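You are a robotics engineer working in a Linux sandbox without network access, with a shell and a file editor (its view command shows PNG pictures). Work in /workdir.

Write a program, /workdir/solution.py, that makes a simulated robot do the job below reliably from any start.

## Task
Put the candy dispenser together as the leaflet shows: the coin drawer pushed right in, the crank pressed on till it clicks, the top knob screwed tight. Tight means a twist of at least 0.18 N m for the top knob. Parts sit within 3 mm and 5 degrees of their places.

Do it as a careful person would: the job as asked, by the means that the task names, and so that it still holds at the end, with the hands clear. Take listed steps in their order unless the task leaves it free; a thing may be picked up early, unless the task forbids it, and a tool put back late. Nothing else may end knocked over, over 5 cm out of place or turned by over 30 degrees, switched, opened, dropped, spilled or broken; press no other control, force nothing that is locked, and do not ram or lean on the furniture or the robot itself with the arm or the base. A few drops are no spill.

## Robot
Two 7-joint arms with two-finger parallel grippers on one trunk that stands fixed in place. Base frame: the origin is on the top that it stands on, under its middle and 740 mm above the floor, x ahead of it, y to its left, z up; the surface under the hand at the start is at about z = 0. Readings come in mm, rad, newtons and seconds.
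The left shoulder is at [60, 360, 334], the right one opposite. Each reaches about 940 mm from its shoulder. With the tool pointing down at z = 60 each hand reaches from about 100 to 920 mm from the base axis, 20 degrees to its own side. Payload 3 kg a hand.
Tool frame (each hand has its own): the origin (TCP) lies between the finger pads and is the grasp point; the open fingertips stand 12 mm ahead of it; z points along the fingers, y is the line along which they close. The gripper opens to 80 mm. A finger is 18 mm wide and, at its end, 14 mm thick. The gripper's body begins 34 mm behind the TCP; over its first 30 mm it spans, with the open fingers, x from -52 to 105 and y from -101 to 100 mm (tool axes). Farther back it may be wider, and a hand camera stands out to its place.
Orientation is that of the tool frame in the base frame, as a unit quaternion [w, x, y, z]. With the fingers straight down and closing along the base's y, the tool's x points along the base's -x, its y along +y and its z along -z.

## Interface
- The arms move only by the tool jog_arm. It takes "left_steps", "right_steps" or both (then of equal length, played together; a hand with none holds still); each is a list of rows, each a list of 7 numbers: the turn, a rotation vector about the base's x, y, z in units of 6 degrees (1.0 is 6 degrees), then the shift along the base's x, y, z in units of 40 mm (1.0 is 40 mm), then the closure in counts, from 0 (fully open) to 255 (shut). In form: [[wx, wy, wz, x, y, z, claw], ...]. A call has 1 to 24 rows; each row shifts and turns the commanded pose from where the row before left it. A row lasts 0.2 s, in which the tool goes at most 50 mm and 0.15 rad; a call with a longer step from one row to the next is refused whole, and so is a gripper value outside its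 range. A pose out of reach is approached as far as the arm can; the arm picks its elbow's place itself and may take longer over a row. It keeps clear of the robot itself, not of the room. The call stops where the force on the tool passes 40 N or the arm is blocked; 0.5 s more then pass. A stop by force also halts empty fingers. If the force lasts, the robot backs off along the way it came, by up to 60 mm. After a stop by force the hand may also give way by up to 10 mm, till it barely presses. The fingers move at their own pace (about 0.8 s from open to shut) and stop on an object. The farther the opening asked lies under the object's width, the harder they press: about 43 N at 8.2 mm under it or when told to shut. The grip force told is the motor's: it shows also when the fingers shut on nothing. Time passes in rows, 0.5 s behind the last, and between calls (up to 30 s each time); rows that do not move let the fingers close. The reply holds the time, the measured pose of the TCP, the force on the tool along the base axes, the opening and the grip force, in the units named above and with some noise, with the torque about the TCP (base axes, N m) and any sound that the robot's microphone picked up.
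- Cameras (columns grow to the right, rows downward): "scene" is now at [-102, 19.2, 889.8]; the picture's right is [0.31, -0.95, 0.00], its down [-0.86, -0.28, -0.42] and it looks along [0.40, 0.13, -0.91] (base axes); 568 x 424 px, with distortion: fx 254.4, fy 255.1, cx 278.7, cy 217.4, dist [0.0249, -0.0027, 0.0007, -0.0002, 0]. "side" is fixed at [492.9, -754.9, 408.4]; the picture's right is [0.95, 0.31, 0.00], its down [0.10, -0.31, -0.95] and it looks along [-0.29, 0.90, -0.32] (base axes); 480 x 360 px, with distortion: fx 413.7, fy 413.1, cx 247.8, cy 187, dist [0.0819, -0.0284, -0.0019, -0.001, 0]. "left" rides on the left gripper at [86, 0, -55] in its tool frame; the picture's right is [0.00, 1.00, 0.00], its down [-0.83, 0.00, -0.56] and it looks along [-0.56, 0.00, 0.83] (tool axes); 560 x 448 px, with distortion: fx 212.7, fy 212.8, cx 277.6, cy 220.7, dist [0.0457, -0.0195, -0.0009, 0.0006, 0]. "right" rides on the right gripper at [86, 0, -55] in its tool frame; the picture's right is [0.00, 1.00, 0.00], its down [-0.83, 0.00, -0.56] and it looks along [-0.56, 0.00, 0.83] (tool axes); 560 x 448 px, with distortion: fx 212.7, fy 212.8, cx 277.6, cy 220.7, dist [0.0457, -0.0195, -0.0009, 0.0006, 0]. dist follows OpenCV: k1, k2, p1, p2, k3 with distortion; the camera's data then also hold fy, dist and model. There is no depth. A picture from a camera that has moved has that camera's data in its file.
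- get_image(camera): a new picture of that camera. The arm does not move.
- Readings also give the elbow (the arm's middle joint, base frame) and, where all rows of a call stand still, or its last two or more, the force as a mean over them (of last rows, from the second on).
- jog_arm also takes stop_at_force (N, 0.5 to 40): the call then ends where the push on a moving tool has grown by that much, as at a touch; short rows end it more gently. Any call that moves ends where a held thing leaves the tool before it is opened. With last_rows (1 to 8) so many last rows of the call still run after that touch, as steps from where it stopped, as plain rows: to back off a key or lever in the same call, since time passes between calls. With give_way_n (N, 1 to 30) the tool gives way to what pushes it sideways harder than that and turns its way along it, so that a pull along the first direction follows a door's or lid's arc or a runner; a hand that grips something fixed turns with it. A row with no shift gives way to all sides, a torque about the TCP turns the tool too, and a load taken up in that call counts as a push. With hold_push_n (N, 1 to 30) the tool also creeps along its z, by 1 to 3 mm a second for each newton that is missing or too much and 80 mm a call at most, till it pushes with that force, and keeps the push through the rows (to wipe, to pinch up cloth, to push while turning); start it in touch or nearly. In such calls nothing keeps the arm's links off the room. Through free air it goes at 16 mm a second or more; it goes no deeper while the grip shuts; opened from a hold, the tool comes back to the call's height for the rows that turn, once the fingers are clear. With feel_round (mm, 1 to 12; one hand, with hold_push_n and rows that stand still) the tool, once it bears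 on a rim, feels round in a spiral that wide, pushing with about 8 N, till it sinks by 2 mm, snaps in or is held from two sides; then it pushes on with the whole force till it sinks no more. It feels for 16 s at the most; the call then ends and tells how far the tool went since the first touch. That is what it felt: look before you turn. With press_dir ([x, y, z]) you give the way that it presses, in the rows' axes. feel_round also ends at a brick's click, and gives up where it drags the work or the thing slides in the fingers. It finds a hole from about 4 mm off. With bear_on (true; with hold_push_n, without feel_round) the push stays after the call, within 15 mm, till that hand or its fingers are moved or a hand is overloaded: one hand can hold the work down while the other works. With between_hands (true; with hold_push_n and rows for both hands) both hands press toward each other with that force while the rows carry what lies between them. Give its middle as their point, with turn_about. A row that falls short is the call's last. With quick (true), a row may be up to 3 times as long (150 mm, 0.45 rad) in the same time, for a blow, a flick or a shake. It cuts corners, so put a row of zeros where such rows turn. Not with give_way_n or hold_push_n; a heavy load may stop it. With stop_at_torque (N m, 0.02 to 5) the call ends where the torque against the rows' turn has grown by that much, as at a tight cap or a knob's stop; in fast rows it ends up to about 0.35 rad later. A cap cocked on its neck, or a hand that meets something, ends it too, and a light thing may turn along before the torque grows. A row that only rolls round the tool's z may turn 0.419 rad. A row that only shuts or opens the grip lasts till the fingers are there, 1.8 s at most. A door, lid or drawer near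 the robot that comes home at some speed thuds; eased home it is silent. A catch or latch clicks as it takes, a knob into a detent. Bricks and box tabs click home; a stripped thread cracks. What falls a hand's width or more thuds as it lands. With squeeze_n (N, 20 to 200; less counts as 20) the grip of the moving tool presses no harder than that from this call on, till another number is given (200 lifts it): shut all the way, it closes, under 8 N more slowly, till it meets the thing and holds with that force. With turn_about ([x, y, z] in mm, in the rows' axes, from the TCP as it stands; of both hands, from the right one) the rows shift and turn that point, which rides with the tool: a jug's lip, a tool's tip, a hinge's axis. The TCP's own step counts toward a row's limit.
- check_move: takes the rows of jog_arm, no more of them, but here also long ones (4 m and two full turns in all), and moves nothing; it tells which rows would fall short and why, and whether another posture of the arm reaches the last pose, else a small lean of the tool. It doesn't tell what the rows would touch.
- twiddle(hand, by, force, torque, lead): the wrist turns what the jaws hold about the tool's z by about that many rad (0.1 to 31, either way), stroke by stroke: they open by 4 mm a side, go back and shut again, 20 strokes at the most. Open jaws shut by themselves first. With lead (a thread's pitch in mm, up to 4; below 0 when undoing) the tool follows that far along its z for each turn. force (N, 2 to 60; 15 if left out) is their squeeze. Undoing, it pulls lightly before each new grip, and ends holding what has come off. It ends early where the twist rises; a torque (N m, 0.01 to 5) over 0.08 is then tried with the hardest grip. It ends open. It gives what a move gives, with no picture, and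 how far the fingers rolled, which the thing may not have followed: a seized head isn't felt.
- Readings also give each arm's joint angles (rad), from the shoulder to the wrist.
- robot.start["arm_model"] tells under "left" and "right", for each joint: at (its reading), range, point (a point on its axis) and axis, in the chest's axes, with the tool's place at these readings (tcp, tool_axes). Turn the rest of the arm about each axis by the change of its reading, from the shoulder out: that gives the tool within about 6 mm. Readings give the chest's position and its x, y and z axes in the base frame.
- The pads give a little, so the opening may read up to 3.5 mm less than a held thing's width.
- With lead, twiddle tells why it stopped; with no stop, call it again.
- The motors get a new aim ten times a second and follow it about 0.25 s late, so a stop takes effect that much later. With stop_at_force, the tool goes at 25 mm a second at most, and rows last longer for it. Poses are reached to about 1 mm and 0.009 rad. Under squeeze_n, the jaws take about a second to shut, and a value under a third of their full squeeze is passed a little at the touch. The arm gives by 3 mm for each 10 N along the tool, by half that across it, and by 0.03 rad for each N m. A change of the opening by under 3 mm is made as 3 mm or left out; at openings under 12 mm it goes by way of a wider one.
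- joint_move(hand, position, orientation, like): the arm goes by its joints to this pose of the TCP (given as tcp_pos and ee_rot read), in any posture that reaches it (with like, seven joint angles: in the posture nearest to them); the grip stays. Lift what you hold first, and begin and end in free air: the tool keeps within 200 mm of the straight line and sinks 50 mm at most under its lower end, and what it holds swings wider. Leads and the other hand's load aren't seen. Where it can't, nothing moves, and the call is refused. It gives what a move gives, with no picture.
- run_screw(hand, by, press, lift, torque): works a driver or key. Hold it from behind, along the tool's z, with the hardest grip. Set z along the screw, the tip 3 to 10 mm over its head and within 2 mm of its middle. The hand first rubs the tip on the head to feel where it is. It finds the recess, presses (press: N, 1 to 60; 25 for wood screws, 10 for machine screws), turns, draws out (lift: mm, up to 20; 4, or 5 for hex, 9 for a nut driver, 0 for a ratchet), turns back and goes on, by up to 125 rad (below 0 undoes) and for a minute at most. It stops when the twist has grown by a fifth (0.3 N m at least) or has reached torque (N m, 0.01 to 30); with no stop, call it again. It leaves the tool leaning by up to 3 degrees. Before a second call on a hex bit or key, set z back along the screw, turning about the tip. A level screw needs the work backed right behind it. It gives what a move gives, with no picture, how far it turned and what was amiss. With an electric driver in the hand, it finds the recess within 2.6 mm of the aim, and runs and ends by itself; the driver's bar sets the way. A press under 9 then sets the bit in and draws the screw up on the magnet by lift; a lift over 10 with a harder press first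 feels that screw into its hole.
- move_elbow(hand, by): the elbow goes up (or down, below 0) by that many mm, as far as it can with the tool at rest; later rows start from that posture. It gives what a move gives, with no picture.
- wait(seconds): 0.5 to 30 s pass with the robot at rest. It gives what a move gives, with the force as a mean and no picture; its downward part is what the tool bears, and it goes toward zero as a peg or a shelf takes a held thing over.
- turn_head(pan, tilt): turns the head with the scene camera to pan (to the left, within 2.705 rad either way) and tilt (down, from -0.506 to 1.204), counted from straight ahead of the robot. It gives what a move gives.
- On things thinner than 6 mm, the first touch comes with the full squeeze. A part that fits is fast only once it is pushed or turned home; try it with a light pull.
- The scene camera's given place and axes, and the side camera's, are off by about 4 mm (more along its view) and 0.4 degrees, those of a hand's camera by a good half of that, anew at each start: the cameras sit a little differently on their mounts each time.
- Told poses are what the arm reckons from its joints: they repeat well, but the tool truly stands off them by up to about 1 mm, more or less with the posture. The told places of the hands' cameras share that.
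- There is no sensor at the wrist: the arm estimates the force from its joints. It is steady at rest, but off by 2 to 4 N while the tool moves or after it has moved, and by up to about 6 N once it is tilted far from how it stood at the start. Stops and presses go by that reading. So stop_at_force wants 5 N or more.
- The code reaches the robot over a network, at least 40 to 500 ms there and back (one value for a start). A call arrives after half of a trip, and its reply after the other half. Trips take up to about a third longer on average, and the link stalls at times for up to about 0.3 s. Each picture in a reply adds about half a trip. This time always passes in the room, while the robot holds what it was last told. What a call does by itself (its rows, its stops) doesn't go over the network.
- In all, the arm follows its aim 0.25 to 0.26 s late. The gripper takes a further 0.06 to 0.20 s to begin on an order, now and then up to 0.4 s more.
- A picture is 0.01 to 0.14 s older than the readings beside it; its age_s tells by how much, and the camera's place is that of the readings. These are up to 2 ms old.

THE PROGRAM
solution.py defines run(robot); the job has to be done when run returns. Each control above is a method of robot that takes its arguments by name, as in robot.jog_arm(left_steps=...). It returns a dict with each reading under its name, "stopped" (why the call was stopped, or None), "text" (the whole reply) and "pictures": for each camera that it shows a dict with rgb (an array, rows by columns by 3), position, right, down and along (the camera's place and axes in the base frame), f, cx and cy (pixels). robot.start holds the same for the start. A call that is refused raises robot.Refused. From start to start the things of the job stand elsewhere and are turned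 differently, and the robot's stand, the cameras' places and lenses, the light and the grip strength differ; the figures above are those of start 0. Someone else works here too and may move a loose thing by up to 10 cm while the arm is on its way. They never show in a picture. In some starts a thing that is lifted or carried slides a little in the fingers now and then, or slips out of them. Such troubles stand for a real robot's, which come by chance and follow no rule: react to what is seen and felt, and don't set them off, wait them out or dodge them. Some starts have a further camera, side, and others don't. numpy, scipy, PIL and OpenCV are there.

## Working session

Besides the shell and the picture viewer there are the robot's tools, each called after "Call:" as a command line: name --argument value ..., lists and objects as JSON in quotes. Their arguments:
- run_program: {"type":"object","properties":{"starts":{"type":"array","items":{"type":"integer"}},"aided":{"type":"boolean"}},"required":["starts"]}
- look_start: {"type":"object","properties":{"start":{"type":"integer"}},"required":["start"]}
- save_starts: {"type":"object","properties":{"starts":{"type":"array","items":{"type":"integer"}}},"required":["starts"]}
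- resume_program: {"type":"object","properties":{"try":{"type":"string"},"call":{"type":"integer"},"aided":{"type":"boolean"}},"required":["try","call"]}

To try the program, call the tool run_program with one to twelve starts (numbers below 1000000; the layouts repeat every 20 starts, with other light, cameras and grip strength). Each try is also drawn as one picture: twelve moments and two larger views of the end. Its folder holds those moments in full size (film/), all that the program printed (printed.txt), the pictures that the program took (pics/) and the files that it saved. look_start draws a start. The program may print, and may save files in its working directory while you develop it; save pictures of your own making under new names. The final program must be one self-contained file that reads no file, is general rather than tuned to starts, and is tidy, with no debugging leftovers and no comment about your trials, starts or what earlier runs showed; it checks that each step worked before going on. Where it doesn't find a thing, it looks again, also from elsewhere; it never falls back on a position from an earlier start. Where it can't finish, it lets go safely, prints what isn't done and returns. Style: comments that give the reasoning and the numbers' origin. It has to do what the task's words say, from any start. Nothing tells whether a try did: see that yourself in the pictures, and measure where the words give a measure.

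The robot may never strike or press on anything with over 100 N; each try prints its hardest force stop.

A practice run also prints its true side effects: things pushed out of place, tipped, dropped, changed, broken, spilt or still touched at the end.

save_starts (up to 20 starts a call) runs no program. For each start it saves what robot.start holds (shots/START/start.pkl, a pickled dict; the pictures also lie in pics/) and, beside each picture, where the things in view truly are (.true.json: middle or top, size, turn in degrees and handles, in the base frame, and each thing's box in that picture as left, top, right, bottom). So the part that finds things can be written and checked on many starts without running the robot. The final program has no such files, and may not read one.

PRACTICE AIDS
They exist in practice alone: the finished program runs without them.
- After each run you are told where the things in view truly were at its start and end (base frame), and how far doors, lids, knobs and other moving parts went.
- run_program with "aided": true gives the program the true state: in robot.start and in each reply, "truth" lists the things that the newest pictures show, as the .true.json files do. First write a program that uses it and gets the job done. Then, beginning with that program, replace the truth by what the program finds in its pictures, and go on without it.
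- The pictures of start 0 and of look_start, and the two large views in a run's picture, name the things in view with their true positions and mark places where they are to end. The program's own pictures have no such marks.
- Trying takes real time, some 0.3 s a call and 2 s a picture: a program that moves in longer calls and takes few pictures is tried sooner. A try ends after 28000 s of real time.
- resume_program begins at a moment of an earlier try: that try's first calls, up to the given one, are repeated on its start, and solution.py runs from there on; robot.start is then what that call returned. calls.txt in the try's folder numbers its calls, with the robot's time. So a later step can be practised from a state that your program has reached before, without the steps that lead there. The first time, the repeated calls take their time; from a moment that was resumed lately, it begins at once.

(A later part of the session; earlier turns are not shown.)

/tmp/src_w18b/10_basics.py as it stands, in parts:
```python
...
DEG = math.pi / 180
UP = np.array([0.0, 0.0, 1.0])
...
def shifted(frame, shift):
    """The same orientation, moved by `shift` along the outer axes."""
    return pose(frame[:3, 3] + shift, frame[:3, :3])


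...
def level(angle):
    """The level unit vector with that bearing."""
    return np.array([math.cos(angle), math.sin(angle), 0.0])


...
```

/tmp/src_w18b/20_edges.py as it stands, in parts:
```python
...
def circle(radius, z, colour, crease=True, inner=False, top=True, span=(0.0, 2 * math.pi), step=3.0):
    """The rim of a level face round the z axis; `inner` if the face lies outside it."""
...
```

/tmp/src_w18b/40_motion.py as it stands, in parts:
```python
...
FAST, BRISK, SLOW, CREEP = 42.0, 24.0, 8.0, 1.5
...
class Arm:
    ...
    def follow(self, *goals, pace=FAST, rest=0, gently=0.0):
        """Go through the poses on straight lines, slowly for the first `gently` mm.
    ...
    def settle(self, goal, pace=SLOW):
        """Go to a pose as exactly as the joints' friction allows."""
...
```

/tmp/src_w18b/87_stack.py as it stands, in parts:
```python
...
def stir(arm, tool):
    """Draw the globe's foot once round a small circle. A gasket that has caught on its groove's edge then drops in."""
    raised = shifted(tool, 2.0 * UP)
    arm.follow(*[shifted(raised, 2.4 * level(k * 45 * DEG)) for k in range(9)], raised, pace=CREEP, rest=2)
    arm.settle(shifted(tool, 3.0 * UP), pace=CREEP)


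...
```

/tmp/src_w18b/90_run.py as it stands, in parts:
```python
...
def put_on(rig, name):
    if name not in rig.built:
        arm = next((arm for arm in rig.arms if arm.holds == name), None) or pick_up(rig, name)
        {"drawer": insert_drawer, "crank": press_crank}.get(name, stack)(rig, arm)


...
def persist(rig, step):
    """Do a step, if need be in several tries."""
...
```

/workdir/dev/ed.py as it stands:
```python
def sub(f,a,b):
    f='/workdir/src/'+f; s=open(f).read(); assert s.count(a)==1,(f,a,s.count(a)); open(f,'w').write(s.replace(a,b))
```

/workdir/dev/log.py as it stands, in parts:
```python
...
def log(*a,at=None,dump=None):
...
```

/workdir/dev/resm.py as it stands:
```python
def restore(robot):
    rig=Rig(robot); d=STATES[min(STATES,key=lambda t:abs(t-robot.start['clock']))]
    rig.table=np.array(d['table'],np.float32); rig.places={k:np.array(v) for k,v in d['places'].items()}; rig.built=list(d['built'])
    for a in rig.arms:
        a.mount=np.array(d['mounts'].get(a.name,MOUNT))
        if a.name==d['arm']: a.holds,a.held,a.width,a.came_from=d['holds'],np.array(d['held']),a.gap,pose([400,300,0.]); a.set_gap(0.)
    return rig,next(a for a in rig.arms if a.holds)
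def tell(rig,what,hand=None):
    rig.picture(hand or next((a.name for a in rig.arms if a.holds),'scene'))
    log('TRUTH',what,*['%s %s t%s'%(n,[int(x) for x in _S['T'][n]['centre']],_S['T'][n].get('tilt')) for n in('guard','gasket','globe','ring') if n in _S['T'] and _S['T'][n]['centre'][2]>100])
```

```bash
cd /workdir && ls -t dev | head -20; for f in $(ls -t dev/e7*.py | head -3); do echo "## $f"; cat $f; done; cat build.sh final.sh; cat dev/ed.py; for d in 090_start206; do awk '$1>612 && $1<636' runs/$d/full.txt | cut -c1-175 | sed 's/jog_arm//; s/claw 255//; s/{.stop_at_force.: 6.0}/SF/'; done
```

```text
state.py
stage.py
res.py
e70.py
e72.py
e71.py
resm.py
mkmulti.py
e50.py
e60.py
uv.py
e49.py
e48.py
e43.py
log.py
e42.py
e41.py
e40.py
t3.py
dump.py
## dev/e70.py

_tb=turn_back
def turn_back(arm,seat):
    _tb(arm,seat); k=sorted(STATES).index(min(STATES,key=lambda t:abs(t-arm.rig.robot.start['clock'])))
    off=dict(wheel=(8,-9,25,-5,5),guard=(-7,10,-20,5,-5))[arm.holds][k]
    arm.jog(arm.rows(pose(), pose(rotation=spin(off*DEG)), SLOW) + [arm.row()] * 2)
def run(robot):
    rig,arm=restore(robot)
    for n in DISCS:
        persist(rig,lambda rig:put_on(rig,n)); log('STEP line',n); persist(rig,lambda rig:line_up(rig,n))
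    log('END')
## dev/e72.py

def run(robot):
    # let the part go off the rod's middle, and see the recovery
    rig,arm=restore(robot); name=arm.holds
    def step(rig):
        if rig.setbacks: return put_on(rig,name)
        plan=rig.begin(seat_plans(rig,name,rig.places["base"],arm.held,arm.gap,[arm]))
        base=sight_rod(rig,arm,plan); seat=PARTS[name].seat@plan.twin
        off,ang,h=OFFS[round(robot.start['clock'])%len(OFFS)]
        t=shifted(base@seat@inverse(arm.held),off*level(ang*DEG))
        arm.follow(shifted(t,(ROD_TOP+20-seat[2,3])*UP),pace=BRISK); arm.follow(shifted(t,h*UP),pace=SLOW,rest=2)
        rig.missing[name]=arm.tool[:3,3]; arm.release(); arm.back_off(); tell(rig,'dropped',arm.name)
        raise Trouble('dropped')
    try: persist(rig,step)
    except Trouble as e: log('END',e)
    tell(rig,'end',arm.name)
TRIES=5
OFFS=[(10,30,22),(3.5,200,12),(4,100,12)]
## dev/e71.py

_eg=enter_gasket
_rig_n=[0]
_co=centred_on
def centred_on(name,view,base):
    b=_co(name,view,base)
    return shifted(b,2.6*level(ERR*DEG)) if name=='guard' and _S['rig'].arms[0].holds!=_S['rig'].arms[1].holds else (base if _S['rig'].arms[0].holds!=_S['rig'].arms[1].holds else b)
ERR=100
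#!/bin/bash
cd /workdir; cat src/*.py "$@" > solution.py; python3 -c "import ast;ast.parse(open('solution.py').read())"
#!/bin/bash
cd /workdir; cat src/*.py | grep -v '#DBG' > solution.py; python3 -c "import ast;ast.parse(open('solution.py').read())"
def sub(f,a,b):
    f='/workdir/src/'+f; s=open(f).read(); assert s.count(a)==1,(f,a,s.count(a)); open(f,'w').write(s.replace(a,b))
612.5 v49  right 14 rows d=[   0.2    0.2 -141.9]   | pos [328.3, 5.3, 259.7] F [0.8, -1.0, 0.4] M [0.1, -0.01, -0.01] gap 67.0 | 
614.6 v50  right 4 rows d=[ -0.7  -1.5 -10.6]   | pos [327.8, 3.3, 248.6] F [-0.2, -0.1, 0.1] M [0.09, -0.14, 0.11] gap 67.0 | 
615.9 v50  right 3 rows d=[-0.2  0.5  0.5]   | pos [327.5, 4.5, 249.1] F [0.0, 0.2, -0.4] M [0.11, -0.14, 0.13] gap 67.0 | 
617.2 v50  right 3 rows d=[ 0.1 -0.7  0. ]   | pos [327.4, 3.7, 249.2] F [0.1, -0.8, -0.1] M [0.21, -0.15, 0.01] gap 67.0 | 
619.5 v50  right 8 rows d=[  0.2   0.1 -10.1]  SF | pos [327.5, 4.1, 240.6] F [2.0, 0.2, 4.5] M [0.04, 0.02, 0.04] gap 67.0 | 
625.5 v50  right 24 rows d=[ 1.9 -1.5  0.5]   | pos [329.3, 2.3, 240.0] F [-0.8, 0.8, -1.6] M [0.09, 0.0, -0.06] gap 66.2 | 
627.6 v50  right 7 rows d=[-1.7  1.7  0. ]   | pos [327.9, 3.3, 239.7] F [0.2, 0.3, -0.5] M [0.14, -0.01, -0.08] gap 66.2 | 
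629.2 v50  right 4 rows d=[-0.1  1.   2.4]   | pos [327.7, 4.5, 242.1] F [0.7, -0.2, -1.1] M [0.25, 0.04, -0.09] gap 66.2 | 
630.5 v50  right 3 rows d=[ 0.1 -0.2 -3. ]  SF | pos [327.7, 4.4, 239.4] F [0.5, -1.1, -1.4] M [0.38, -0.03, -0.04] gap 66.2 | 
631.6 v50  right 1 rows d=[0. 0. 0.] claw 0  | pos [327.6, 4.4, 239.4] F [0.6, -1.1, -0.4] M [0.39, -0.02, -0.06] gap 80.0 | 
633.7 v50  right 7 rows d=[ 0.1  0.  65. ] claw 0  | pos [327.6, 4.8, 304.4] F [0.9, 0.2, 0.3] M [0.01, 0.06, -0.02] gap 80.0 | 
635.5 v51  right 4 rows d=[ 0.   0.  27.8] claw 0  | pos [327.5, 4.6, 332.3] F [-0.3, -1.3, -0.2] M [0.11, -0.1, 0.01] gap 80.0 | 
```

```bash
cd /workdir
python3 - <<'E'
exec(open('dev/ed.py').read())
sub('87_stack.py','''    """Draw the globe's foot once round a small circle. A gasket that has caught on its groove's edge then drops in."""
    raised = shifted(tool, 2.0 * UP)
    arm.follow(*[shifted(raised, 2.4 * level(k * 45 * DEG)) for k in range(9)], raised, pace=CREEP, rest=2)
''','''    """Draw the globe's foot round a small circle. A gasket that has caught on its groove's edge then drops in.

    Its caught side stands 3.5 mm high, and sticks while the globe bears on it; so the first round is made high up.
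    """
    for height in (3.2, 1.8):
        raised = shifted(tool, height * UP)
        arm.settle(raised, pace=CREEP)
        arm.follow(*[shifted(raised, 2.4 * level(k * 45 * DEG)) for k in range(9)], raised, pace=CREEP, rest=2)
''')
E
python3 dev/mkmulti.py globe 097_start220 097_start205 090_start206 090_start208
cat > dev/e80.py <<'E'

_st=stir
def stir(arm,tool):
    tell(arm.rig,'before')
    for height in (3.2, 1.8):
        raised = shifted(tool, height * UP)
        arm.settle(raised, pace=CREEP)
        arm.follow(*[shifted(raised, 2.4 * level(k * 45 * DEG)) for k in range(9)], raised, pace=CREEP, rest=2)
        tell(arm.rig,'stir %.1f'%height)
    arm.settle(shifted(tool, 3.0 * UP), pace=CREEP)
def run(robot):
    rig,arm=restore(robot)
    persist(rig,lambda rig:put_on(rig,'globe')); tell(rig,'end',arm.name)
    log('END')
E
./build.sh dev/log.py dev/state.py dev/resm.py dev/e80.py
```

```text
097_start220 ['346', '702.3', 's', 'jog_arm'] 702.3
097_start205 ['296', '597.2', 's', 'jog_arm'] 597.2
090_start206 ['294', '594.7', 's', 'jog_arm'] 594.7
090_start208 ['495', '1021.5', 's', 'jog_arm'] 1021.5
```

Call:
resume_program --try "097_start220" --call 346 --aided true

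```text
start 220: the program ran to its end; ended at 750 s after 33 calls; force stops 0; side effects: none; picture: runs/098_start220/film.png
truly, at the start (base frame, mm): candy dispenser base middle [402.0, 8.0, 134.0], turned -79.0 degrees; dispensing wheel middle [105.0, 510.0, 11.0], turned 14.0 degrees; guard plate middle [224.0, -260.0, 9.0], turned -94.0 degrees; globe gasket middle [135.0, 20.0, 5.0], turned -177.0 degrees; dispenser globe middle [439.0, 307.0, 53.0], turned -180.0 degrees; top ring middle [371.0, -134.0, 6.0], turned -91.0 degrees; dispenser dome middle [386.0, 570.0, 14.0], turned 58.0 degrees; coin drawer middle [301.0, 313.0, 11.0], turned -11.0 degrees; dispenser crank middle [285.0, -102.0, 14.0], turned -115.0 degrees; top knob middle [69.0, -169.0, 13.0], turned 148.0 degrees; leaflet middle [593.0, -85.0, 133.0], turned -91.0 degrees
truly, at the end (base frame, mm): candy dispenser base middle [366.0, 27.0, 134.0], turned -59.0 degrees; dispensing wheel middle [369.0, 29.0, 111.0], turned -59.0 degrees; guard plate middle [368.0, 28.0, 131.0], turned -59.0 degrees; globe gasket middle [368.0, 28.0, 127.0], turned 167.0 degrees; dispenser globe middle [368.0, 28.0, 179.0], turned 120.0 degrees; top ring middle [371.0, -134.0, 6.0], turned -91.0 degrees; dispenser dome middle [386.0, 570.0, 14.0], turned 58.0 degrees; coin drawer middle [332.0, 6.0, 20.0], turned -59.0 degrees; dispenser crank middle [306.0, -8.0, 72.0], turned -59.0 degrees; top knob middle [69.0, -169.0, 13.0], turned 148.0 degrees; leaflet middle [593.0, -85.0, 133.0], turned -91.0 degrees
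 719/  2 v4 TRUTH before guard [368, 28, 131] t0 gasket [368, 27, 130] t0 globe [367, 26, 182] t0
 730/  2 v5 TRUTH stir 3.2 guard [368, 28, 131] t0 gasket [369, 28, 127] t0 globe [368, 27, 183] t1
 739/  2 v6 TRUTH stir 1.8 guard [368, 28, 131] t0 gasket [369, 29, 127] t0 globe [368, 28, 181] t1
 750/  2 v8 TRUTH end guard [368, 28, 131] t0 gasket [368, 28, 127] t0 globe [368, 28, 179] t0
 750/  2 v8 END
```

Call:
resume_program --try "090_start206" --call 294 --aided true

```text
start 206: the program ran to its end; ended at 652 s after 36 calls; force stops 0; side effects: none; picture: runs/099_start206/film.png
truly, at the start (base frame, mm): candy dispenser base middle [330.0, -1.0, 134.0], turned 1.0 degrees; dispensing wheel middle [141.0, -73.0, 11.0], turned 64.0 degrees; guard plate middle [298.0, -438.0, 9.0], turned 171.0 degrees; globe gasket middle [384.0, -301.0, 5.0], turned -19.0 degrees; dispenser globe middle [199.0, 156.0, 53.0], turned 155.0 degrees; top ring middle [476.0, 19.0, 6.0], turned 19.0 degrees; dispenser dome middle [418.0, 368.0, 14.0], turned -49.0 degrees; coin drawer middle [198.0, 449.0, 11.0], turned -158.0 degrees; dispenser crank middle [226.0, -242.0, 9.0], turned 22.0 degrees; top knob middle [230.0, -135.0, 13.0], turned -139.0 degrees; leaflet middle [566.0, -272.0, 133.0], turned -88.0 degrees
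truly, at the end (base frame, mm): candy dispenser base middle [329.0, 3.0, 134.0], turned 0.0 degrees; dispensing wheel middle [329.0, 5.0, 111.0], turned 120.0 degrees; guard plate middle [329.0, 5.0, 131.0], turned -120.0 degrees; globe gasket middle [329.0, 4.0, 127.0], turned 25.0 degrees; dispenser globe middle [329.0, 4.0, 179.0], turned 125.0 degrees; top ring middle [476.0, 19.0, 6.0], turned 19.0 degrees; dispenser dome middle [418.0, 368.0, 14.0], turned -49.0 degrees; coin drawer middle [330.0, -37.0, 20.0], turned 0.0 degrees; dispenser crank middle [329.0, -67.0, 72.0], turned 0.0 degrees; top knob middle [230.0, -135.0, 13.0], turned -139.0 degrees; leaflet middle [566.0, -272.0, 133.0], turned -88.0 degrees
 620/  2 v4 TRUTH before guard [329, 5, 131] t0 gasket [328, 5, 129] t2 globe [328, 5, 181] t1
 630/  2 v5 TRUTH stir 3.2 guard [329, 5, 131] t0 gasket [329, 4, 127] t0 globe [328, 5, 183] t0
 641/  2 v6 TRUTH stir 1.8 guard [329, 5, 131] t0 gasket [330, 5, 127] t0 globe [329, 4, 182] t1
 652/  2 v8 TRUTH end guard [329, 5, 131] t0 gasket [329, 4, 127] t0 globe [329, 4, 179] t0
 652/  2 v8 END
```

```bash
cd /workdir && ./final.sh && cp -r src /tmp/src_w19a && wc -l solution.py && awk 'length>120' solution.py | wc -l; cat src/10_basics.py | head -60; grep -v '#DBG' src/90_run.py; grep -v '#DBG' src/80_steps.py
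```

```text
3035 solution.py
0
import contextlib
import copy
import itertools
import math

import cv2
import numpy as np
from scipy.spatial.transform import Rotation

# Lengths are in mm, angles in rad, forces in N. A pose is a 4 x 4 matrix.

DEG = math.pi / 180
UP = np.array([0.0, 0.0, 1.0])
HANDS = ("left", "right")


class Trouble(Exception):
    """A step did not work. The caller tries again, or gives up safely."""


def turn(vector):
    return Rotation.from_rotvec(vector).as_matrix()


def turn_vector(matrix):
    return Rotation.from_matrix(matrix).as_rotvec()


def spin(angle):
    """The turn about z."""
    return turn([0.0, 0.0, angle])


def pose(position=(0.0, 0.0, 0.0), rotation=None):
    result = np.eye(4)
    result[:3, 3] = position
    if rotation is not None:
        result[:3, :3] = rotation
    return result


def inverse(frame):
    return pose(-frame[:3, :3].T @ frame[:3, 3], frame[:3, :3].T)


def carry(frame, points):
    """Points given in `frame`, expressed in the frame that `frame` is given in."""
    return np.asarray(points, float) @ frame[:3, :3].T + frame[:3, 3]


def shifted(frame, shift):
    """The same orientation, moved by `shift` along the outer axes."""
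    return pose(frame[:3, 3] + shift, frame[:3, :3])


def nudged(frame, change):
    """Moved by change[:3] and turned by change[3:], both along its own axes."""
    return frame @ pose(change[:3], turn(change[3:]))




# ---------------------------------------------------------------------------
# The job
# ---------------------------------------------------------------------------

TRIES = 12   # for each step


def put_on(rig, name):
    if name not in rig.built:
        arm = next((arm for arm in rig.arms if arm.holds == name), None) or pick_up(rig, name)
        {"drawer": insert_drawer, "crank": press_crank}.get(name, stack)(rig, arm)


def recover(rig):
    """After a setback: get the hands clear, and find what may have moved."""
    for arm in rig.arms:
        if not arm.holds and arm.claw == 255.0:
            arm.release()
    clear_out(rig)
    for arm in rig.arms:
        # A part gets a second chance in the same grip; then it is taken anew.
        if arm.holds and (rig.setbacks % 2 == 0 or "base" in rig.missing):
            put_back(rig, arm)
    for name in sorted(rig.missing):
        over_rod = name in LET_GO and math.dist(rig.missing[name][:2], rig.places["base"][:2, 3]) < 66.0
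        if not (over_rod and regain(rig, name)):
            find_again(rig, name)
    for _ in range(6):   # a part on its top takes several grips to right, and the globe tends to roll back
        for name in [name for name in rig.places if is_askew(name, rig.places[name])][:1]:
            move_part(rig, name, rig.places["base"])
            for laid in sorted(rig.missing):
                find_again(rig, laid)


def give_up(rig):
    """Leave the hands empty and clear, as far as that can still be done."""
    for rig.setbacks in range(TRIES):
        try:
            clear_out(rig)
            for arm in rig.arms:
                if arm.holds:
                    put_back(rig, arm)
            return
        except (Trouble, rig.robot.Refused):
            continue


def persist(rig, step):
    """Do a step, if need be in several tries."""
    rig.ruled_out = []
    for arm in rig.arms:
        arm.barred = []
    for rig.setbacks in range(TRIES):
        try:
            if rig.setbacks:
                recover(rig)
            return step(rig)
        except (Trouble, rig.robot.Refused) as trouble:
            reason = trouble
    raise Trouble(reason)


def run(robot):
    rig = Rig(robot)
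    steps = [("looking over the table", survey), ("placing the base", place_base)]
    for name, part in PARTS.items():
        steps.append((f"putting on the {part.title}", lambda rig, name=name: put_on(rig, name)))
        if name == "drawer":
            steps.append(("pushing the drawer home", push_drawer))
        if name in DISCS:
            steps.append((f"lining up the {part.title}", lambda rig, name=name: line_up(rig, name)))
    steps.append(("tightening the knob", tighten_knob))
    try:
        while steps:
            persist(rig, steps[0][1])
            del steps[0]
        print("The candy dispenser is put together.")
    except Trouble as trouble:
        print(f"Not done: {', '.join(title for title, _ in steps)}. It failed because {trouble}.")
        give_up(rig)


# ---------------------------------------------------------------------------
# Taking a part, laying it down, and moving the base
# ---------------------------------------------------------------------------

def measure_held(arm, view):
    """Where the part sits in the hand. Between flat pads it can slide along them and turn about their line."""
    edges, held, to_part = PARTS[arm.holds].raised_edges, arm.held, inverse(arm.held)

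    def shape(eye, up):
        return edges(carry(to_part, eye), to_part[:3, :3] @ up).placed(held)

    spread = [1.5, 0.3, 1.5, 0.01, 0.03, 0.01]
    found = fit([view], shape, view.tool, spread, reach=(4, 2.5, 1.5, 1.5))
    starts = [(x, 0.0, z, 0.0, 0.0, 0.0) for x, z in ((4, 0), (-4, 0), (0, 4), (0, -3), (0, 8))]
    starts += [(0.0, 0.0, 0.0, 0.0, swing, 0.0) for swing in (0.15, -0.15, 0.35, -0.35)]
    slid = max((fit([view], shape, nudged(view.tool, np.array(start)), 3 * np.array(spread)) for start in starts),
               key=lambda other: other.support)
    if slid.support > found.support + (0.3 if arm.holds == "crank" else 0.15):   # its chrome shows few true edges
        found = slid
    frame = found.frame @ held
    if arm.holds in DISCS:   # a round hub can also roll between them
        frame = fit([view], edges, frame, [0.3, 0.3, 0.3, 0.0, 0.0, 0.2], reach=(9, 6, 4, 2.5, 1.5, 1.5)).frame
    return inverse(view.tool) @ frame


def check_grip(arm, view):
    """Follow a small slide of the part in the fingers; after a large one, its way must be planned anew."""
    held, arm.held = arm.held, measure_held(arm, view)
    if any(np.greater(apart(held, arm.held), (6.0, 0.1))):
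        raise Trouble("it slid in the fingers")


def come_down(arm, tool, back=UP):
    """Go on to a pose against the way `back`, the last stretch by feel; gives how far short of it something was met."""
    arm.advance(shifted(tool, 26.0 * unit(back)), pace=1.5 * SLOW, rest=1)
    arm.way_back.insert(0, arm.tool)
    short = arm.creep(tool, force=8.0, pace=2.5)
    if not short and not arm.holds and apart(arm.tool, tool)[0] > 0.7:
        arm.settle(tool)
    return short


def shut_on(rig, arm, name, grip, tool):
    """Shut the jaws on a part for which `tool` is the exact pose.

    They line it up between them, so the hand's small error counts only along the pads.
    """
    error = inverse(arm.tool) @ tool
    arm.held = pose(error[:3, 3] * [1.0, 0.0, 1.0], turn(turn_vector(error[:3, :3]) * ASIDE)) @ inverse(grip.tool)
    if not arm.seize(name, grip.width):
        arm.grip(grip.opening)   # as they came, so that nothing stays wedged between them
        raise Trouble("the jaws did not shut on it")
    del rig.places[name], rig.missing[name]


def look_closely(rig, arm, name):
    """The part's pose as seen from just before the grip. One that lies askew has just been measured from all round."""
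    if is_askew(name, rig.places[name]):
        return rig.places[name]
    view = arm.look()
    found = measure_lying(name, [view], rig.places[name])
    # Dark edges in shadow show badly, so the pattern has a say too; but it cannot tell whether the globe stands.
    if found.support < 0.35 and (name == "globe" and not rig.setbacks or not check_place(rig, view, name)):
        raise Trouble("it is not where it was")
    return found.frame


def take(rig, name, plans):
    """Pick the part up by the best of the plans, after a close look. Gives that plan."""
    rig.missing[name] = middle_of(name, rig.places[name])
    plan = rig.begin(plans)
    arm, (top, above, hover, tool) = plan.arm, plan.way
    arm.follow(top, rest=2)
    check_place(rig, arm.look(), name)
    arm.advance(above)
    arm.advance(hover, rest=2)
    frame = look_closely(rig, arm, name)
    back, tool = (hover - tool)[:3, 3], frame @ inverse(rig.places[name]) @ tool
    rig.places[name] = arm.came_from = frame
    if come_down(arm, tool, back) > 1.0:
        raise Trouble("a finger met something on the way down")
    shut_on(rig, arm, name, plan.grip, tool)
    arm.back_off()
    return plan


def lay_down(rig, arm, goals):
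    """Lay what the hand holds on the table, at the first of these poses that it can get to."""
    name, grip = arm.holds, Grip(inverse(arm.held), min(arm.gap + 20.0, 80.0), arm.gap)
    offers = (pick_plans(rig, name, goal, [grip], [arm], 10.0) for goal in goals)
    _, above, hover, tool = rig.begin(next(filter(None, offers), [])).way
    arm.advance(above)
    arm.advance(hover)
    rolls = is_askew(name, arm.came_from)   # so it must not be dragged, and has to be found anew
    if come_down(arm, shifted(tool, 0.5 * UP), UP if rolls else (hover - tool)[:3, 3]) > 14.0:
        raise Trouble("something lies where it was to be laid down")
    rig.places[name] = tool @ arm.held
    if rolls:
        rig.missing[name] = middle_of(name, rig.places.pop(name))
        del arm.way_back[0]   # the way out leads along the fingers
    arm.release()
    arm.back_off()


def put_back(rig, arm):
    """Lay what the hand holds where it came from, or else on any free spot."""
    name, frame = arm.holds, arm.came_from
    spots = free_spots(rig, name, frame[:3, 3], rig.places["base"])
    goals = [goal for spot in spots for goal in turns_on_table(name, frame, spot)]
    lay_down(rig, arm, [frame] * (rig.setbacks < 3 and not is_askew(name, frame)) + goals)


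def hinderers(rig, name, base, spared):
    """The neighbours but for which the part could be fetched, the nearest first."""
    def would_do(gone):
        with rig.supposing(gone):
            return bool(fetch_plans(rig, name, base, ()))

    distances = {other: apart(rig.places[other], rig.places[name])[0]
                 for other in rig.places if other in PARTS and other not in spared}
    near = sorted((other for other in distances if distances[other] < 260.0), key=distances.get)
    if not near or not would_do(near):
        return []
    for other in near[::-1]:
        if len(near) > 1 and would_do(set(near) - {other}):
            near.remove(other)
    return near


def move_part(rig, name, base, reserved=(), spared=()):
    """Lay the part where it can be picked up with a grip that seats it. What hems it in is moved first."""
    frame, spared = rig.places[name], (*spared, name)
    plans = fetch_plans(rig, name, base, reserved)
    for other in [] if plans else hinderers(rig, name, base, spared):
        move_part(rig, other, base, [*reserved, block(frame, radius=150.0, top=30.0)], spared)
        rig.missing[name] = middle_of(name, frame)   # it may have leant on the other
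        find_again(rig, name)
        plans = fetch_plans(rig, name, base, reserved)
    if not plans and not reserved and apart(frame, base)[0] < CLOSE_TO_BASE and "globe" not in rig.built:
        place_base(rig)
        plans = fetch_plans(rig, name, rig.places["base"], reserved)
    plan = take(rig, name, plans)
    lay_down(rig, plan.arm, [plan.goal])


def pick_up(rig, name):
    """Take the part with a grip that can seat it. Gives the arm."""
    for _ in range(3):
        costs = seating_costs(rig, name, rig.places[name], rig.places["base"])
        plans = direct_plans(rig, name, rig.places[name], costs)
        if plans:
            return take(rig, name, plans).arm
        if costs:
            move_part(rig, name, rig.places["base"])
        else:
            place_base(rig)
    raise Trouble("no grip on it would bring it to its seat")


def carry_base(rig, goal):
    """Take the base by its rod and set it down at `goal`."""
    plan = rig.begin(carrying_plans(rig, goal))
    arm, (top, tool, lifted, arrived, end, _), planned = plan.arm, plan.way, rig.places["base"]
    arm.follow(top, rest=2)
    shift = (measure_base(rig, [arm.look()]) - planned)[:3, 3]
    rig.missing["base"] = planned[:3, 3]
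    come_down(arm, shifted(tool, shift))
    if not arm.seize("base", 6.0):
        raise Trouble("the jaws did not shut on the base's rod")
    arm.way_back, rig.missing["base"] = [], goal[:3, 3]
    arm.settle(shifted(lifted, shift), pace=SLOW / 2)   # the arm gives under its weight
    arm.follow(arrived, pace=1.5 * SLOW, rest=1)
    if arm.creep(end, force=20.0):   # its own weight, 13 N, and a touch: it may have slid down in the fingers
        arm.relax(-UP)
    rig.places["base"] = goal
    arm.release()
    arm.back_off()
    find_again(rig, "base")   # it may have turned in the grip


def place_base(rig):
    """See that the base stands where the hands can get at its front and over its rod."""
    for content in (5.0, 9.0, 14.0):
        station = best_station(rig, content)
        if station is None:
            return
        for name in station.hindering:
            move_part(rig, name, station.frame, station.reserved(rig))
        if any(np.greater(apart(station.frame, rig.places["base"]), (10.0, 0.1))):
            carry_base(rig, station.frame)
```

```bash
cd /workdir && grep -E "SETBACK|STEP|heard|take |lying" runs/097_start199/log.txt | sed -n '/putting on the globe$/,$p' | cut -c1-170 | head -50; python3 -m pyflakes solution.py 2>&1 | head
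```

```text
1004/330 v68 STEP putting on the globe
1004/332 v68 SETBACK no arm can get there [d05]
1074/351 v74 take globe right lean 0 cost 0.31
1079/351 v76 lying globe 0.62 384 | true-est [-0.4 -0.8  0.5]
1093/351 v76 SETBACK it slipped out of the fingers [d06]
1169/371 v81 take globe right lean 0 cost 0.30
1173/371 v83 lying globe 0.64 383 | true-est [-0.1 -1.3  0.5]
1189/372 v83    > heard: thud, thud
1189/372 v83 SETBACK it slipped out of the fingers [d07]
1190/372 v83    > heard: thud, thud
1364/428 v102 SETBACK the globe does not show from close by [d08]
1562/492 v122 SETBACK the globe does not show from close by [d09]
1777/568 v143 SETBACK the globe does not show from close by [d10]
2010/643 v164 SETBACK the globe does not show from close by [d11]
2220/717 v185 SETBACK the globe does not show from close by [d12]
2501/811 v209 SETBACK the globe does not show from close by [d13]
2732/896 v231 SETBACK the globe does not show from close by [d14]
2982/995 v255 SETBACK the globe does not show from close by [d15]
3223/1084 v277 SETBACK the globe does not show from close by [d16]
python3.13: No module named pyflakes
```

Call:
run_program --starts '[223,224,225,226,227,228,229,230,231,232]'

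```text
start 223: the program ran to its end; ended at 885 s after 428 calls; force stops 0; side effects: none; picture: runs/100_start223/film.png
truly, at the start (base frame, mm): candy dispenser base middle [202.0, 175.0, 134.0], turned 30.0 degrees; dispensing wheel middle [200.0, 322.0, 11.0], turned 5.0 degrees; guard plate middle [371.0, 90.0, 9.0], turned -128.0 degrees; globe gasket middle [147.0, 20.0, 5.0], turned -13.0 degrees; dispenser globe middle [463.0, 273.0, 53.0], turned -91.0 degrees; top ring middle [337.0, -142.0, 6.0], turned 37.0 degrees; dispenser dome middle [406.0, 436.0, 14.0], turned 154.0 degrees; coin drawer middle [164.0, 571.0, 11.0], turned 47.0 degrees; dispenser crank middle [75.0, -180.0, 9.0], turned 104.0 degrees; top knob middle [190.0, -196.0, 13.0], turned -113.0 degrees; leaflet middle [548.0, -196.0, 133.0], turned -91.0 degrees
truly, at the end (base frame, mm): candy dispenser base middle [260.0, 174.0, 134.0], turned -1.0 degrees; dispensing wheel middle [260.0, 177.0, 111.0], turned -120.0 degrees; guard plate middle [261.0, 177.0, 131.0], turned -123.0 degrees; globe gasket middle [262.0, 176.0, 127.0], turned -1.0 degrees; dispenser globe middle [261.0, 175.0, 178.0], turned -2.0 degrees; top ring middle [261.0, 176.0, 229.0], turned 51.0 degrees; dispenser dome middle [261.0, 176.0, 245.0], turned -54.0 degrees; coin drawer middle [260.0, 134.0, 20.0], turned -1.0 degrees; dispenser crank middle [259.0, 104.0, 72.0], turned -1.0 degrees; top knob middle [260.0, 177.0, 271.0], turned -28.0 degrees
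The candy dispenser is put together.

start 224: the program ran to its end; ended at 753 s after 418 calls; force stops 0; side effects: none; picture: runs/100_start224/film.png
truly, at the start (base frame, mm): candy dispenser base middle [160.0, -149.0, 134.0], turned 34.0 degrees; dispensing wheel middle [238.0, 32.0, 11.0], turned 132.0 degrees; guard plate middle [354.0, -512.0, 9.0], turned 179.0 degrees; globe gasket middle [210.0, -329.0, 5.0], turned 95.0 degrees; dispenser globe middle [459.0, 7.0, 53.0], turned 1.0 degrees; top ring middle [398.0, -381.0, 6.0], turned 2.0 degrees; dispenser dome middle [497.0, 208.0, 14.0], turned 88.0 degrees; coin drawer middle [177.0, 244.0, 11.0], turned 37.0 degrees; dispenser crank middle [167.0, -604.0, 9.0], turned 148.0 degrees; top knob middle [109.0, -455.0, 13.0], turned -147.0 degrees; leaflet middle [594.0, -420.0, 133.0], turned -90.0 degrees
truly, at the end (base frame, mm): candy dispenser base middle [152.0, -150.0, 134.0], turned 91.0 degrees; dispensing wheel middle [149.0, -150.0, 111.0], turned 90.0 degrees; guard plate middle [150.0, -150.0, 131.0], turned -28.0 degrees; globe gasket middle [150.0, -150.0, 127.0], turned 101.0 degrees; dispenser globe middle [470.0, -30.0, 53.0], turned -135.0 degrees; top ring middle [398.0, -381.0, 6.0], turned 2.0 degrees; dispenser dome middle [497.0, 208.0, 14.0], turned 88.0 degrees; coin drawer middle [193.0, -149.0, 20.0], turned 92.0 degrees; dispenser crank middle [222.0, -148.0, 72.0], turned 91.0 degrees; top knob middle [109.0, -455.0, 13.0], turned -147.0 degrees
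Not done: putting on the globe, putting on the top ring, putting on the dome, putting on the top knob, tightening the knob. It failed because no arm can get there.

start 225: the program ran to its end; ended at 2320 s after 1099 calls; force stops 0; side effects: gum wheel on the floor; picture: runs/100_start225/film.png
truly, at the start (base frame, mm): candy dispenser base middle [302.0, 28.0, 134.0], turned -24.0 degrees; dispensing wheel middle [97.0, 105.0, 11.0], turned -101.0 degrees; guard plate middle [286.0, -437.0, 9.0], turned -114.0 degrees; globe gasket middle [325.0, -132.0, 5.0], turned -140.0 degrees; dispenser globe middle [464.0, 212.0, 53.0], turned 140.0 degrees; top ring middle [489.0, -39.0, 6.0], turned -17.0 degrees; dispenser dome middle [436.0, 397.0, 14.0], turned -107.0 degrees; coin drawer middle [211.0, 248.0, 11.0], turned 21.0 degrees; dispenser crank middle [242.0, -267.0, 9.0], turned -56.0 degrees; top knob middle [108.0, -211.0, 13.0], turned -69.0 degrees; leaflet middle [522.0, -364.0, 133.0], turned -92.0 degrees
truly, at the end (base frame, mm): candy dispenser base middle [207.0, 1.0, 134.0], turned 103.0 degrees; dispensing wheel middle [630.0, 1040.0, -729.0], turned 150.0 degrees; guard plate middle [286.0, -437.0, 9.0], turned -114.0 degrees; globe gasket middle [325.0, -132.0, 5.0], turned -140.0 degrees; dispenser globe middle [464.0, 212.0, 53.0], turned 140.0 degrees; top ring middle [489.0, -39.0, 6.0], turned -17.0 degrees; dispenser dome middle [436.0, 397.0, 14.0], turned -107.0 degrees; coin drawer middle [246.0, 11.0, 20.0], turned 103.0 degrees; dispenser crank middle [275.0, 17.0, 72.0], turned 103.0 degrees; top knob middle [108.0, -211.0, 13.0], turned -69.0 degrees
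Not done: putting on the dispensing wheel, lining up the dispensing wheel, putting on the guard plate, lining up the guard plate, putting on the globe gasket, putting on the globe, putting on the top ring, putting on the dome, putting on the top knob, tightening the knob. It failed because the dispensing wheel does not show from close by.

start 226: the program ran to its end; ended at 1017 s after 429 calls; force stops 0; side effects: none; picture: runs/100_start226/film.png
truly, at the start (base frame, mm): candy dispenser base middle [330.0, -1.0, 134.0], turned 1.0 degrees; dispensing wheel middle [141.0, -73.0, 11.0], turned 64.0 degrees; guard plate middle [298.0, -438.0, 9.0], turned 171.0 degrees; globe gasket middle [384.0, -301.0, 5.0], turned -19.0 degrees; dispenser globe middle [199.0, 156.0, 53.0], turned 155.0 degrees; top ring middle [476.0, 19.0, 6.0], turned 19.0 degrees; dispenser dome middle [418.0, 368.0, 14.0], turned -49.0 degrees; coin drawer middle [198.0, 449.0, 11.0], turned -158.0 degrees; dispenser crank middle [226.0, -242.0, 9.0], turned 22.0 degrees; top knob middle [230.0, -135.0, 13.0], turned -139.0 degrees; leaflet middle [566.0, -272.0, 133.0], turned -88.0 degrees
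truly, at the end (base frame, mm): candy dispenser base middle [329.0, 2.0, 134.0], turned 1.0 degrees; dispensing wheel middle [329.0, 5.0, 111.0], turned 120.0 degrees; guard plate middle [329.0, 5.0, 131.0], turned -119.0 degrees; globe gasket middle [330.0, 4.0, 127.0], turned 27.0 degrees; dispenser globe middle [331.0, 5.0, 178.0], turned 141.0 degrees; top ring middle [330.0, 4.0, 229.0], turned -10.0 degrees; dispenser dome middle [329.0, 4.0, 245.0], turned -62.0 degrees; coin drawer middle [330.0, -38.0, 20.0], turned 1.0 degrees; dispenser crank middle [330.0, -68.0, 72.0], turned 1.0 degrees; top knob middle [329.0, 5.0, 271.0], turned -154.0 degrees
The candy dispenser is put together.

start 227: the program ran to its end; ended at 1197 s after 529 calls; force stops 0; side effects: none; picture: runs/100_start227/film.png
truly, at the start (base frame, mm): candy dispenser base middle [313.0, -169.0, 134.0], turned 76.0 degrees; dispensing wheel middle [78.0, -129.0, 11.0], turned -65.0 degrees; guard plate middle [355.0, -518.0, 9.0], turned -57.0 degrees; globe gasket middle [196.0, -416.0, 5.0], turned -74.0 degrees; dispenser globe middle [382.0, 43.0, 53.0], turned 81.0 degrees; top ring middle [391.0, -366.0, 6.0], turned 107.0 degrees; dispenser dome middle [477.0, 248.0, 14.0], turned 26.0 degrees; coin drawer middle [199.0, 167.0, 11.0], turned -103.0 degrees; dispenser crank middle [303.0, -417.0, 9.0], turned 113.0 degrees; top knob middle [258.0, -296.0, 13.0], turned 118.0 degrees; leaflet middle [597.0, -429.0, 133.0], turned -90.0 degrees
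truly, at the end (base frame, mm): candy dispenser base middle [362.0, -175.0, 134.0], turned 120.0 degrees; dispensing wheel middle [360.0, -177.0, 111.0], turned 0.0 degrees; guard plate middle [360.0, -176.0, 131.0], turned 2.0 degrees; globe gasket middle [360.0, -176.0, 127.0], turned -38.0 degrees; dispenser globe middle [360.0, -175.0, 178.0], turned 5.0 degrees; top ring middle [361.0, -176.0, 229.0], turned 153.0 degrees; dispenser dome middle [360.0, -176.0, 245.0], turned -82.0 degrees; coin drawer middle [397.0, -155.0, 20.0], turned 120.0 degrees; dispenser crank middle [423.0, -140.0, 72.0], turned 120.0 degrees; top knob middle [360.0, -176.0, 271.0], turned 83.0 degrees
The candy dispenser is put together.

start 228: the program ran to its end; ended at 1192 s after 533 calls; force stops 0; side effects: none; picture: runs/100_start228/film.png
truly, at the start (base frame, mm): candy dispenser base middle [288.0, 150.0, 134.0], turned -90.0 degrees; dispensing wheel middle [159.0, 229.0, 11.0], turned -12.0 degrees; guard plate middle [404.0, -152.0, 9.0], turned -30.0 degrees; globe gasket middle [198.0, -17.0, 5.0], turned -136.0 degrees; dispenser globe middle [511.0, 252.0, 53.0], turned -9.0 degrees; top ring middle [255.0, -204.0, 6.0], turned -141.0 degrees; dispenser dome middle [380.0, 444.0, 14.0], turned -1.0 degrees; coin drawer middle [216.0, 386.0, 11.0], turned 10.0 degrees; dispenser crank middle [125.0, -216.0, 9.0], turned 80.0 degrees; top knob middle [343.0, 30.0, 13.0], turned -163.0 degrees; leaflet middle [583.0, -102.0, 133.0], turned -89.0 degrees
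truly, at the end (base frame, mm): candy dispenser base middle [334.0, 149.0, 134.0], turned -1.0 degrees; dispensing wheel middle [335.0, 152.0, 111.0], turned -1.0 degrees; guard plate middle [335.0, 152.0, 131.0], turned 0.0 degrees; globe gasket middle [336.0, 151.0, 127.0], turned -109.0 degrees; dispenser globe middle [336.0, 152.0, 178.0], turned 50.0 degrees; top ring middle [335.0, 151.0, 229.0], turned -96.0 degrees; dispenser dome middle [335.0, 152.0, 245.0], turned -61.0 degrees; coin drawer middle [333.0, 109.0, 20.0], turned -1.0 degrees; dispenser crank middle [334.0, 79.0, 72.0], turned -1.0 degrees; top knob middle [335.0, 152.0, 271.0], turned 171.0 degrees
The candy dispenser is put together.

start 229: the program ran to its end; ended at 1147 s after 526 calls; force stops 0; side effects: none; picture: runs/100_start229/film.png
truly, at the start (base frame, mm): candy dispenser base middle [179.0, 26.0, 134.0], turned 102.0 degrees; dispensing wheel middle [136.0, 183.0, 11.0], turned -8.0 degrees; guard plate middle [263.0, -469.0, 9.0], turned 168.0 degrees; globe gasket middle [344.0, 43.0, 5.0], turned -99.0 degrees; dispenser globe middle [467.0, 202.0, 53.0], turned -51.0 degrees; top ring middle [357.0, -88.0, 6.0], turned -159.0 degrees; dispenser dome middle [324.0, 434.0, 14.0], turned 140.0 degrees; coin drawer middle [283.0, 266.0, 11.0], turned 116.0 degrees; dispenser crank middle [309.0, -274.0, 9.0], turned 46.0 degrees; top knob middle [207.0, -279.0, 13.0], turned -147.0 degrees; leaflet middle [538.0, -167.0, 133.0], turned -93.0 degrees
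truly, at the end (base frame, mm): candy dispenser base middle [210.0, -25.0, 134.0], turned 31.0 degrees; dispensing wheel middle [208.0, -22.0, 111.0], turned 30.0 degrees; guard plate middle [209.0, -23.0, 131.0], turned -92.0 degrees; globe gasket middle [210.0, -23.0, 127.0], turned -103.0 degrees; dispenser globe middle [209.0, -24.0, 178.0], turned -96.0 degrees; top ring middle [209.0, -24.0, 229.0], turned -68.0 degrees; dispenser dome middle [208.0, -22.0, 245.0], turned 65.0 degrees; coin drawer middle [231.0, -59.0, 20.0], turned 31.0 degrees; dispenser crank middle [246.0, -85.0, 72.0], turned 31.0 degrees; top knob middle [209.0, -23.0, 271.0], turned -131.0 degrees
The candy dispenser is put together.

start 230: the program ran to its end; ended at 990 s after 428 calls; force stops 0; side effects: none; picture: runs/100_start230/film.png
truly, at the start (base frame, mm): candy dispenser base middle [149.0, 74.0, 134.0], turned -111.0 degrees; dispensing wheel middle [259.0, 298.0, 11.0], turned 59.0 degrees; guard plate middle [266.0, -353.0, 9.0], turned -35.0 degrees; globe gasket middle [282.0, -157.0, 5.0], turned -88.0 degrees; dispenser globe middle [411.0, 213.0, 53.0], turned 107.0 degrees; top ring middle [412.0, 0.0, 6.0], turned -153.0 degrees; dispenser dome middle [445.0, 492.0, 14.0], turned 127.0 degrees; coin drawer middle [269.0, 438.0, 11.0], turned 143.0 degrees; dispenser crank middle [141.0, -215.0, 9.0], turned -68.0 degrees; top knob middle [224.0, -241.0, 13.0], turned -37.0 degrees; leaflet middle [594.0, -220.0, 133.0], turned -90.0 degrees
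truly, at the end (base frame, mm): candy dispenser base middle [208.0, 75.0, 134.0], turned 45.0 degrees; dispensing wheel middle [206.0, 77.0, 111.0], turned -75.0 degrees; guard plate middle [206.0, 77.0, 131.0], turned 45.0 degrees; globe gasket middle [207.0, 77.0, 127.0], turned -122.0 degrees; dispenser globe middle [206.0, 77.0, 178.0], turned 122.0 degrees; top ring middle [206.0, 77.0, 229.0], turned -137.0 degrees; dispenser dome middle [207.0, 77.0, 245.0], turned 81.0 degrees; coin drawer middle [236.0, 46.0, 20.0], turned 44.0 degrees; dispenser crank middle [257.0, 25.0, 72.0], turned 45.0 degrees; top knob middle [206.0, 77.0, 271.0], turned 37.0 degrees
The candy dispenser is put together.

start 231: the program ran to its end; ended at 1613 s after 560 calls; force stops 1, the hardest at 41 N; side effects: none; picture: runs/100_start231/film.png
truly, at the start (base frame, mm): candy dispenser base middle [209.0, 220.0, 134.0], turned -2.0 degrees; dispensing wheel middle [133.0, 40.0, 11.0], turned 44.0 degrees; guard plate middle [92.0, -107.0, 9.0], turned 153.0 degrees; globe gasket middle [339.0, -120.0, 5.0], turned 157.0 degrees; dispenser globe middle [486.0, 277.0, 53.0], turned 105.0 degrees; top ring middle [462.0, 20.0, 6.0], turned -45.0 degrees; dispenser dome middle [341.0, 429.0, 14.0], turned 171.0 degrees; coin drawer middle [286.0, 19.0, 11.0], turned -38.0 degrees; dispenser crank middle [342.0, -347.0, 9.0], turned 101.0 degrees; top knob middle [276.0, -269.0, 13.0], turned 50.0 degrees; leaflet middle [563.0, -279.0, 133.0], turned -95.0 degrees
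truly, at the end (base frame, mm): candy dispenser base middle [282.0, 250.0, 134.0], turned -2.0 degrees; dispensing wheel middle [133.0, 40.0, 11.0], turned 44.0 degrees; guard plate middle [92.0, -107.0, 9.0], turned 153.0 degrees; globe gasket middle [339.0, -120.0, 5.0], turned 157.0 degrees; dispenser globe middle [486.0, 277.0, 53.0], turned 105.0 degrees; top ring middle [462.0, 20.0, 6.0], turned -45.0 degrees; dispenser dome middle [341.0, 429.0, 14.0], turned 171.0 degrees; coin drawer middle [187.0, -90.0, 10.0], turned 83.0 degrees; dispenser crank middle [342.0, -347.0, 9.0], turned 101.0 degrees; top knob middle [276.0, -269.0, 13.0], turned 50.0 degrees
Not done: putting on the coin drawer, pushing the drawer home, putting on the crank, putting on the dispensing wheel, lining up the dispensing wheel, putting on the guard plate, lining up the guard plate, putting on the globe gasket, putting on the globe, putting on the top ring, putting on the dome, putting on the top knob, tightening the knob. It failed because no arm can get there.

start 232: the program ran to its end; ended at 1242 s after 474 calls; force stops 0; side effects: none; picture: runs/100_start232/film.png
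truly, at the start (base frame, mm): candy dispenser base middle [288.0, 50.0, 134.0], turned -90.0 degrees; dispensing wheel middle [133.0, 186.0, 11.0], turned 46.0 degrees; guard plate middle [290.0, -96.0, 9.0], turned 48.0 degrees; globe gasket middle [150.0, -173.0, 5.0], turned -126.0 degrees; dispenser globe middle [466.0, 196.0, 53.0], turned -114.0 degrees; top ring middle [155.0, -3.0, 6.0], turned 98.0 degrees; dispenser dome middle [427.0, 397.0, 14.0], turned 98.0 degrees; coin drawer middle [305.0, 403.0, 11.0], turned 17.0 degrees; dispenser crank middle [299.0, -396.0, 9.0], turned -135.0 degrees; top knob middle [306.0, -211.0, 13.0], turned -26.0 degrees; leaflet middle [554.0, -250.0, 133.0], turned -79.0 degrees
truly, at the end (base frame, mm): candy dispenser base middle [284.0, 173.0, 134.0], turned 14.0 degrees; dispensing wheel middle [283.0, 175.0, 111.0], turned 134.0 degrees; guard plate middle [284.0, 175.0, 131.0], turned -105.0 degrees; globe gasket middle [284.0, 174.0, 127.0], turned -143.0 degrees; dispenser globe middle [285.0, 174.0, 178.0], turned -99.0 degrees; top ring middle [284.0, 175.0, 229.0], turned 113.0 degrees; dispenser dome middle [284.0, 175.0, 245.0], turned 171.0 degrees; coin drawer middle [294.0, 134.0, 20.0], turned 14.0 degrees; dispenser crank middle [301.0, 105.0, 72.0], turned 14.0 degrees; top knob middle [283.0, 175.0, 271.0], turned -4.0 degrees
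The candy dispenser is put together.
```

```bash
cd /workdir; ./build.sh dev/log.py
```

```text
(no output)
```

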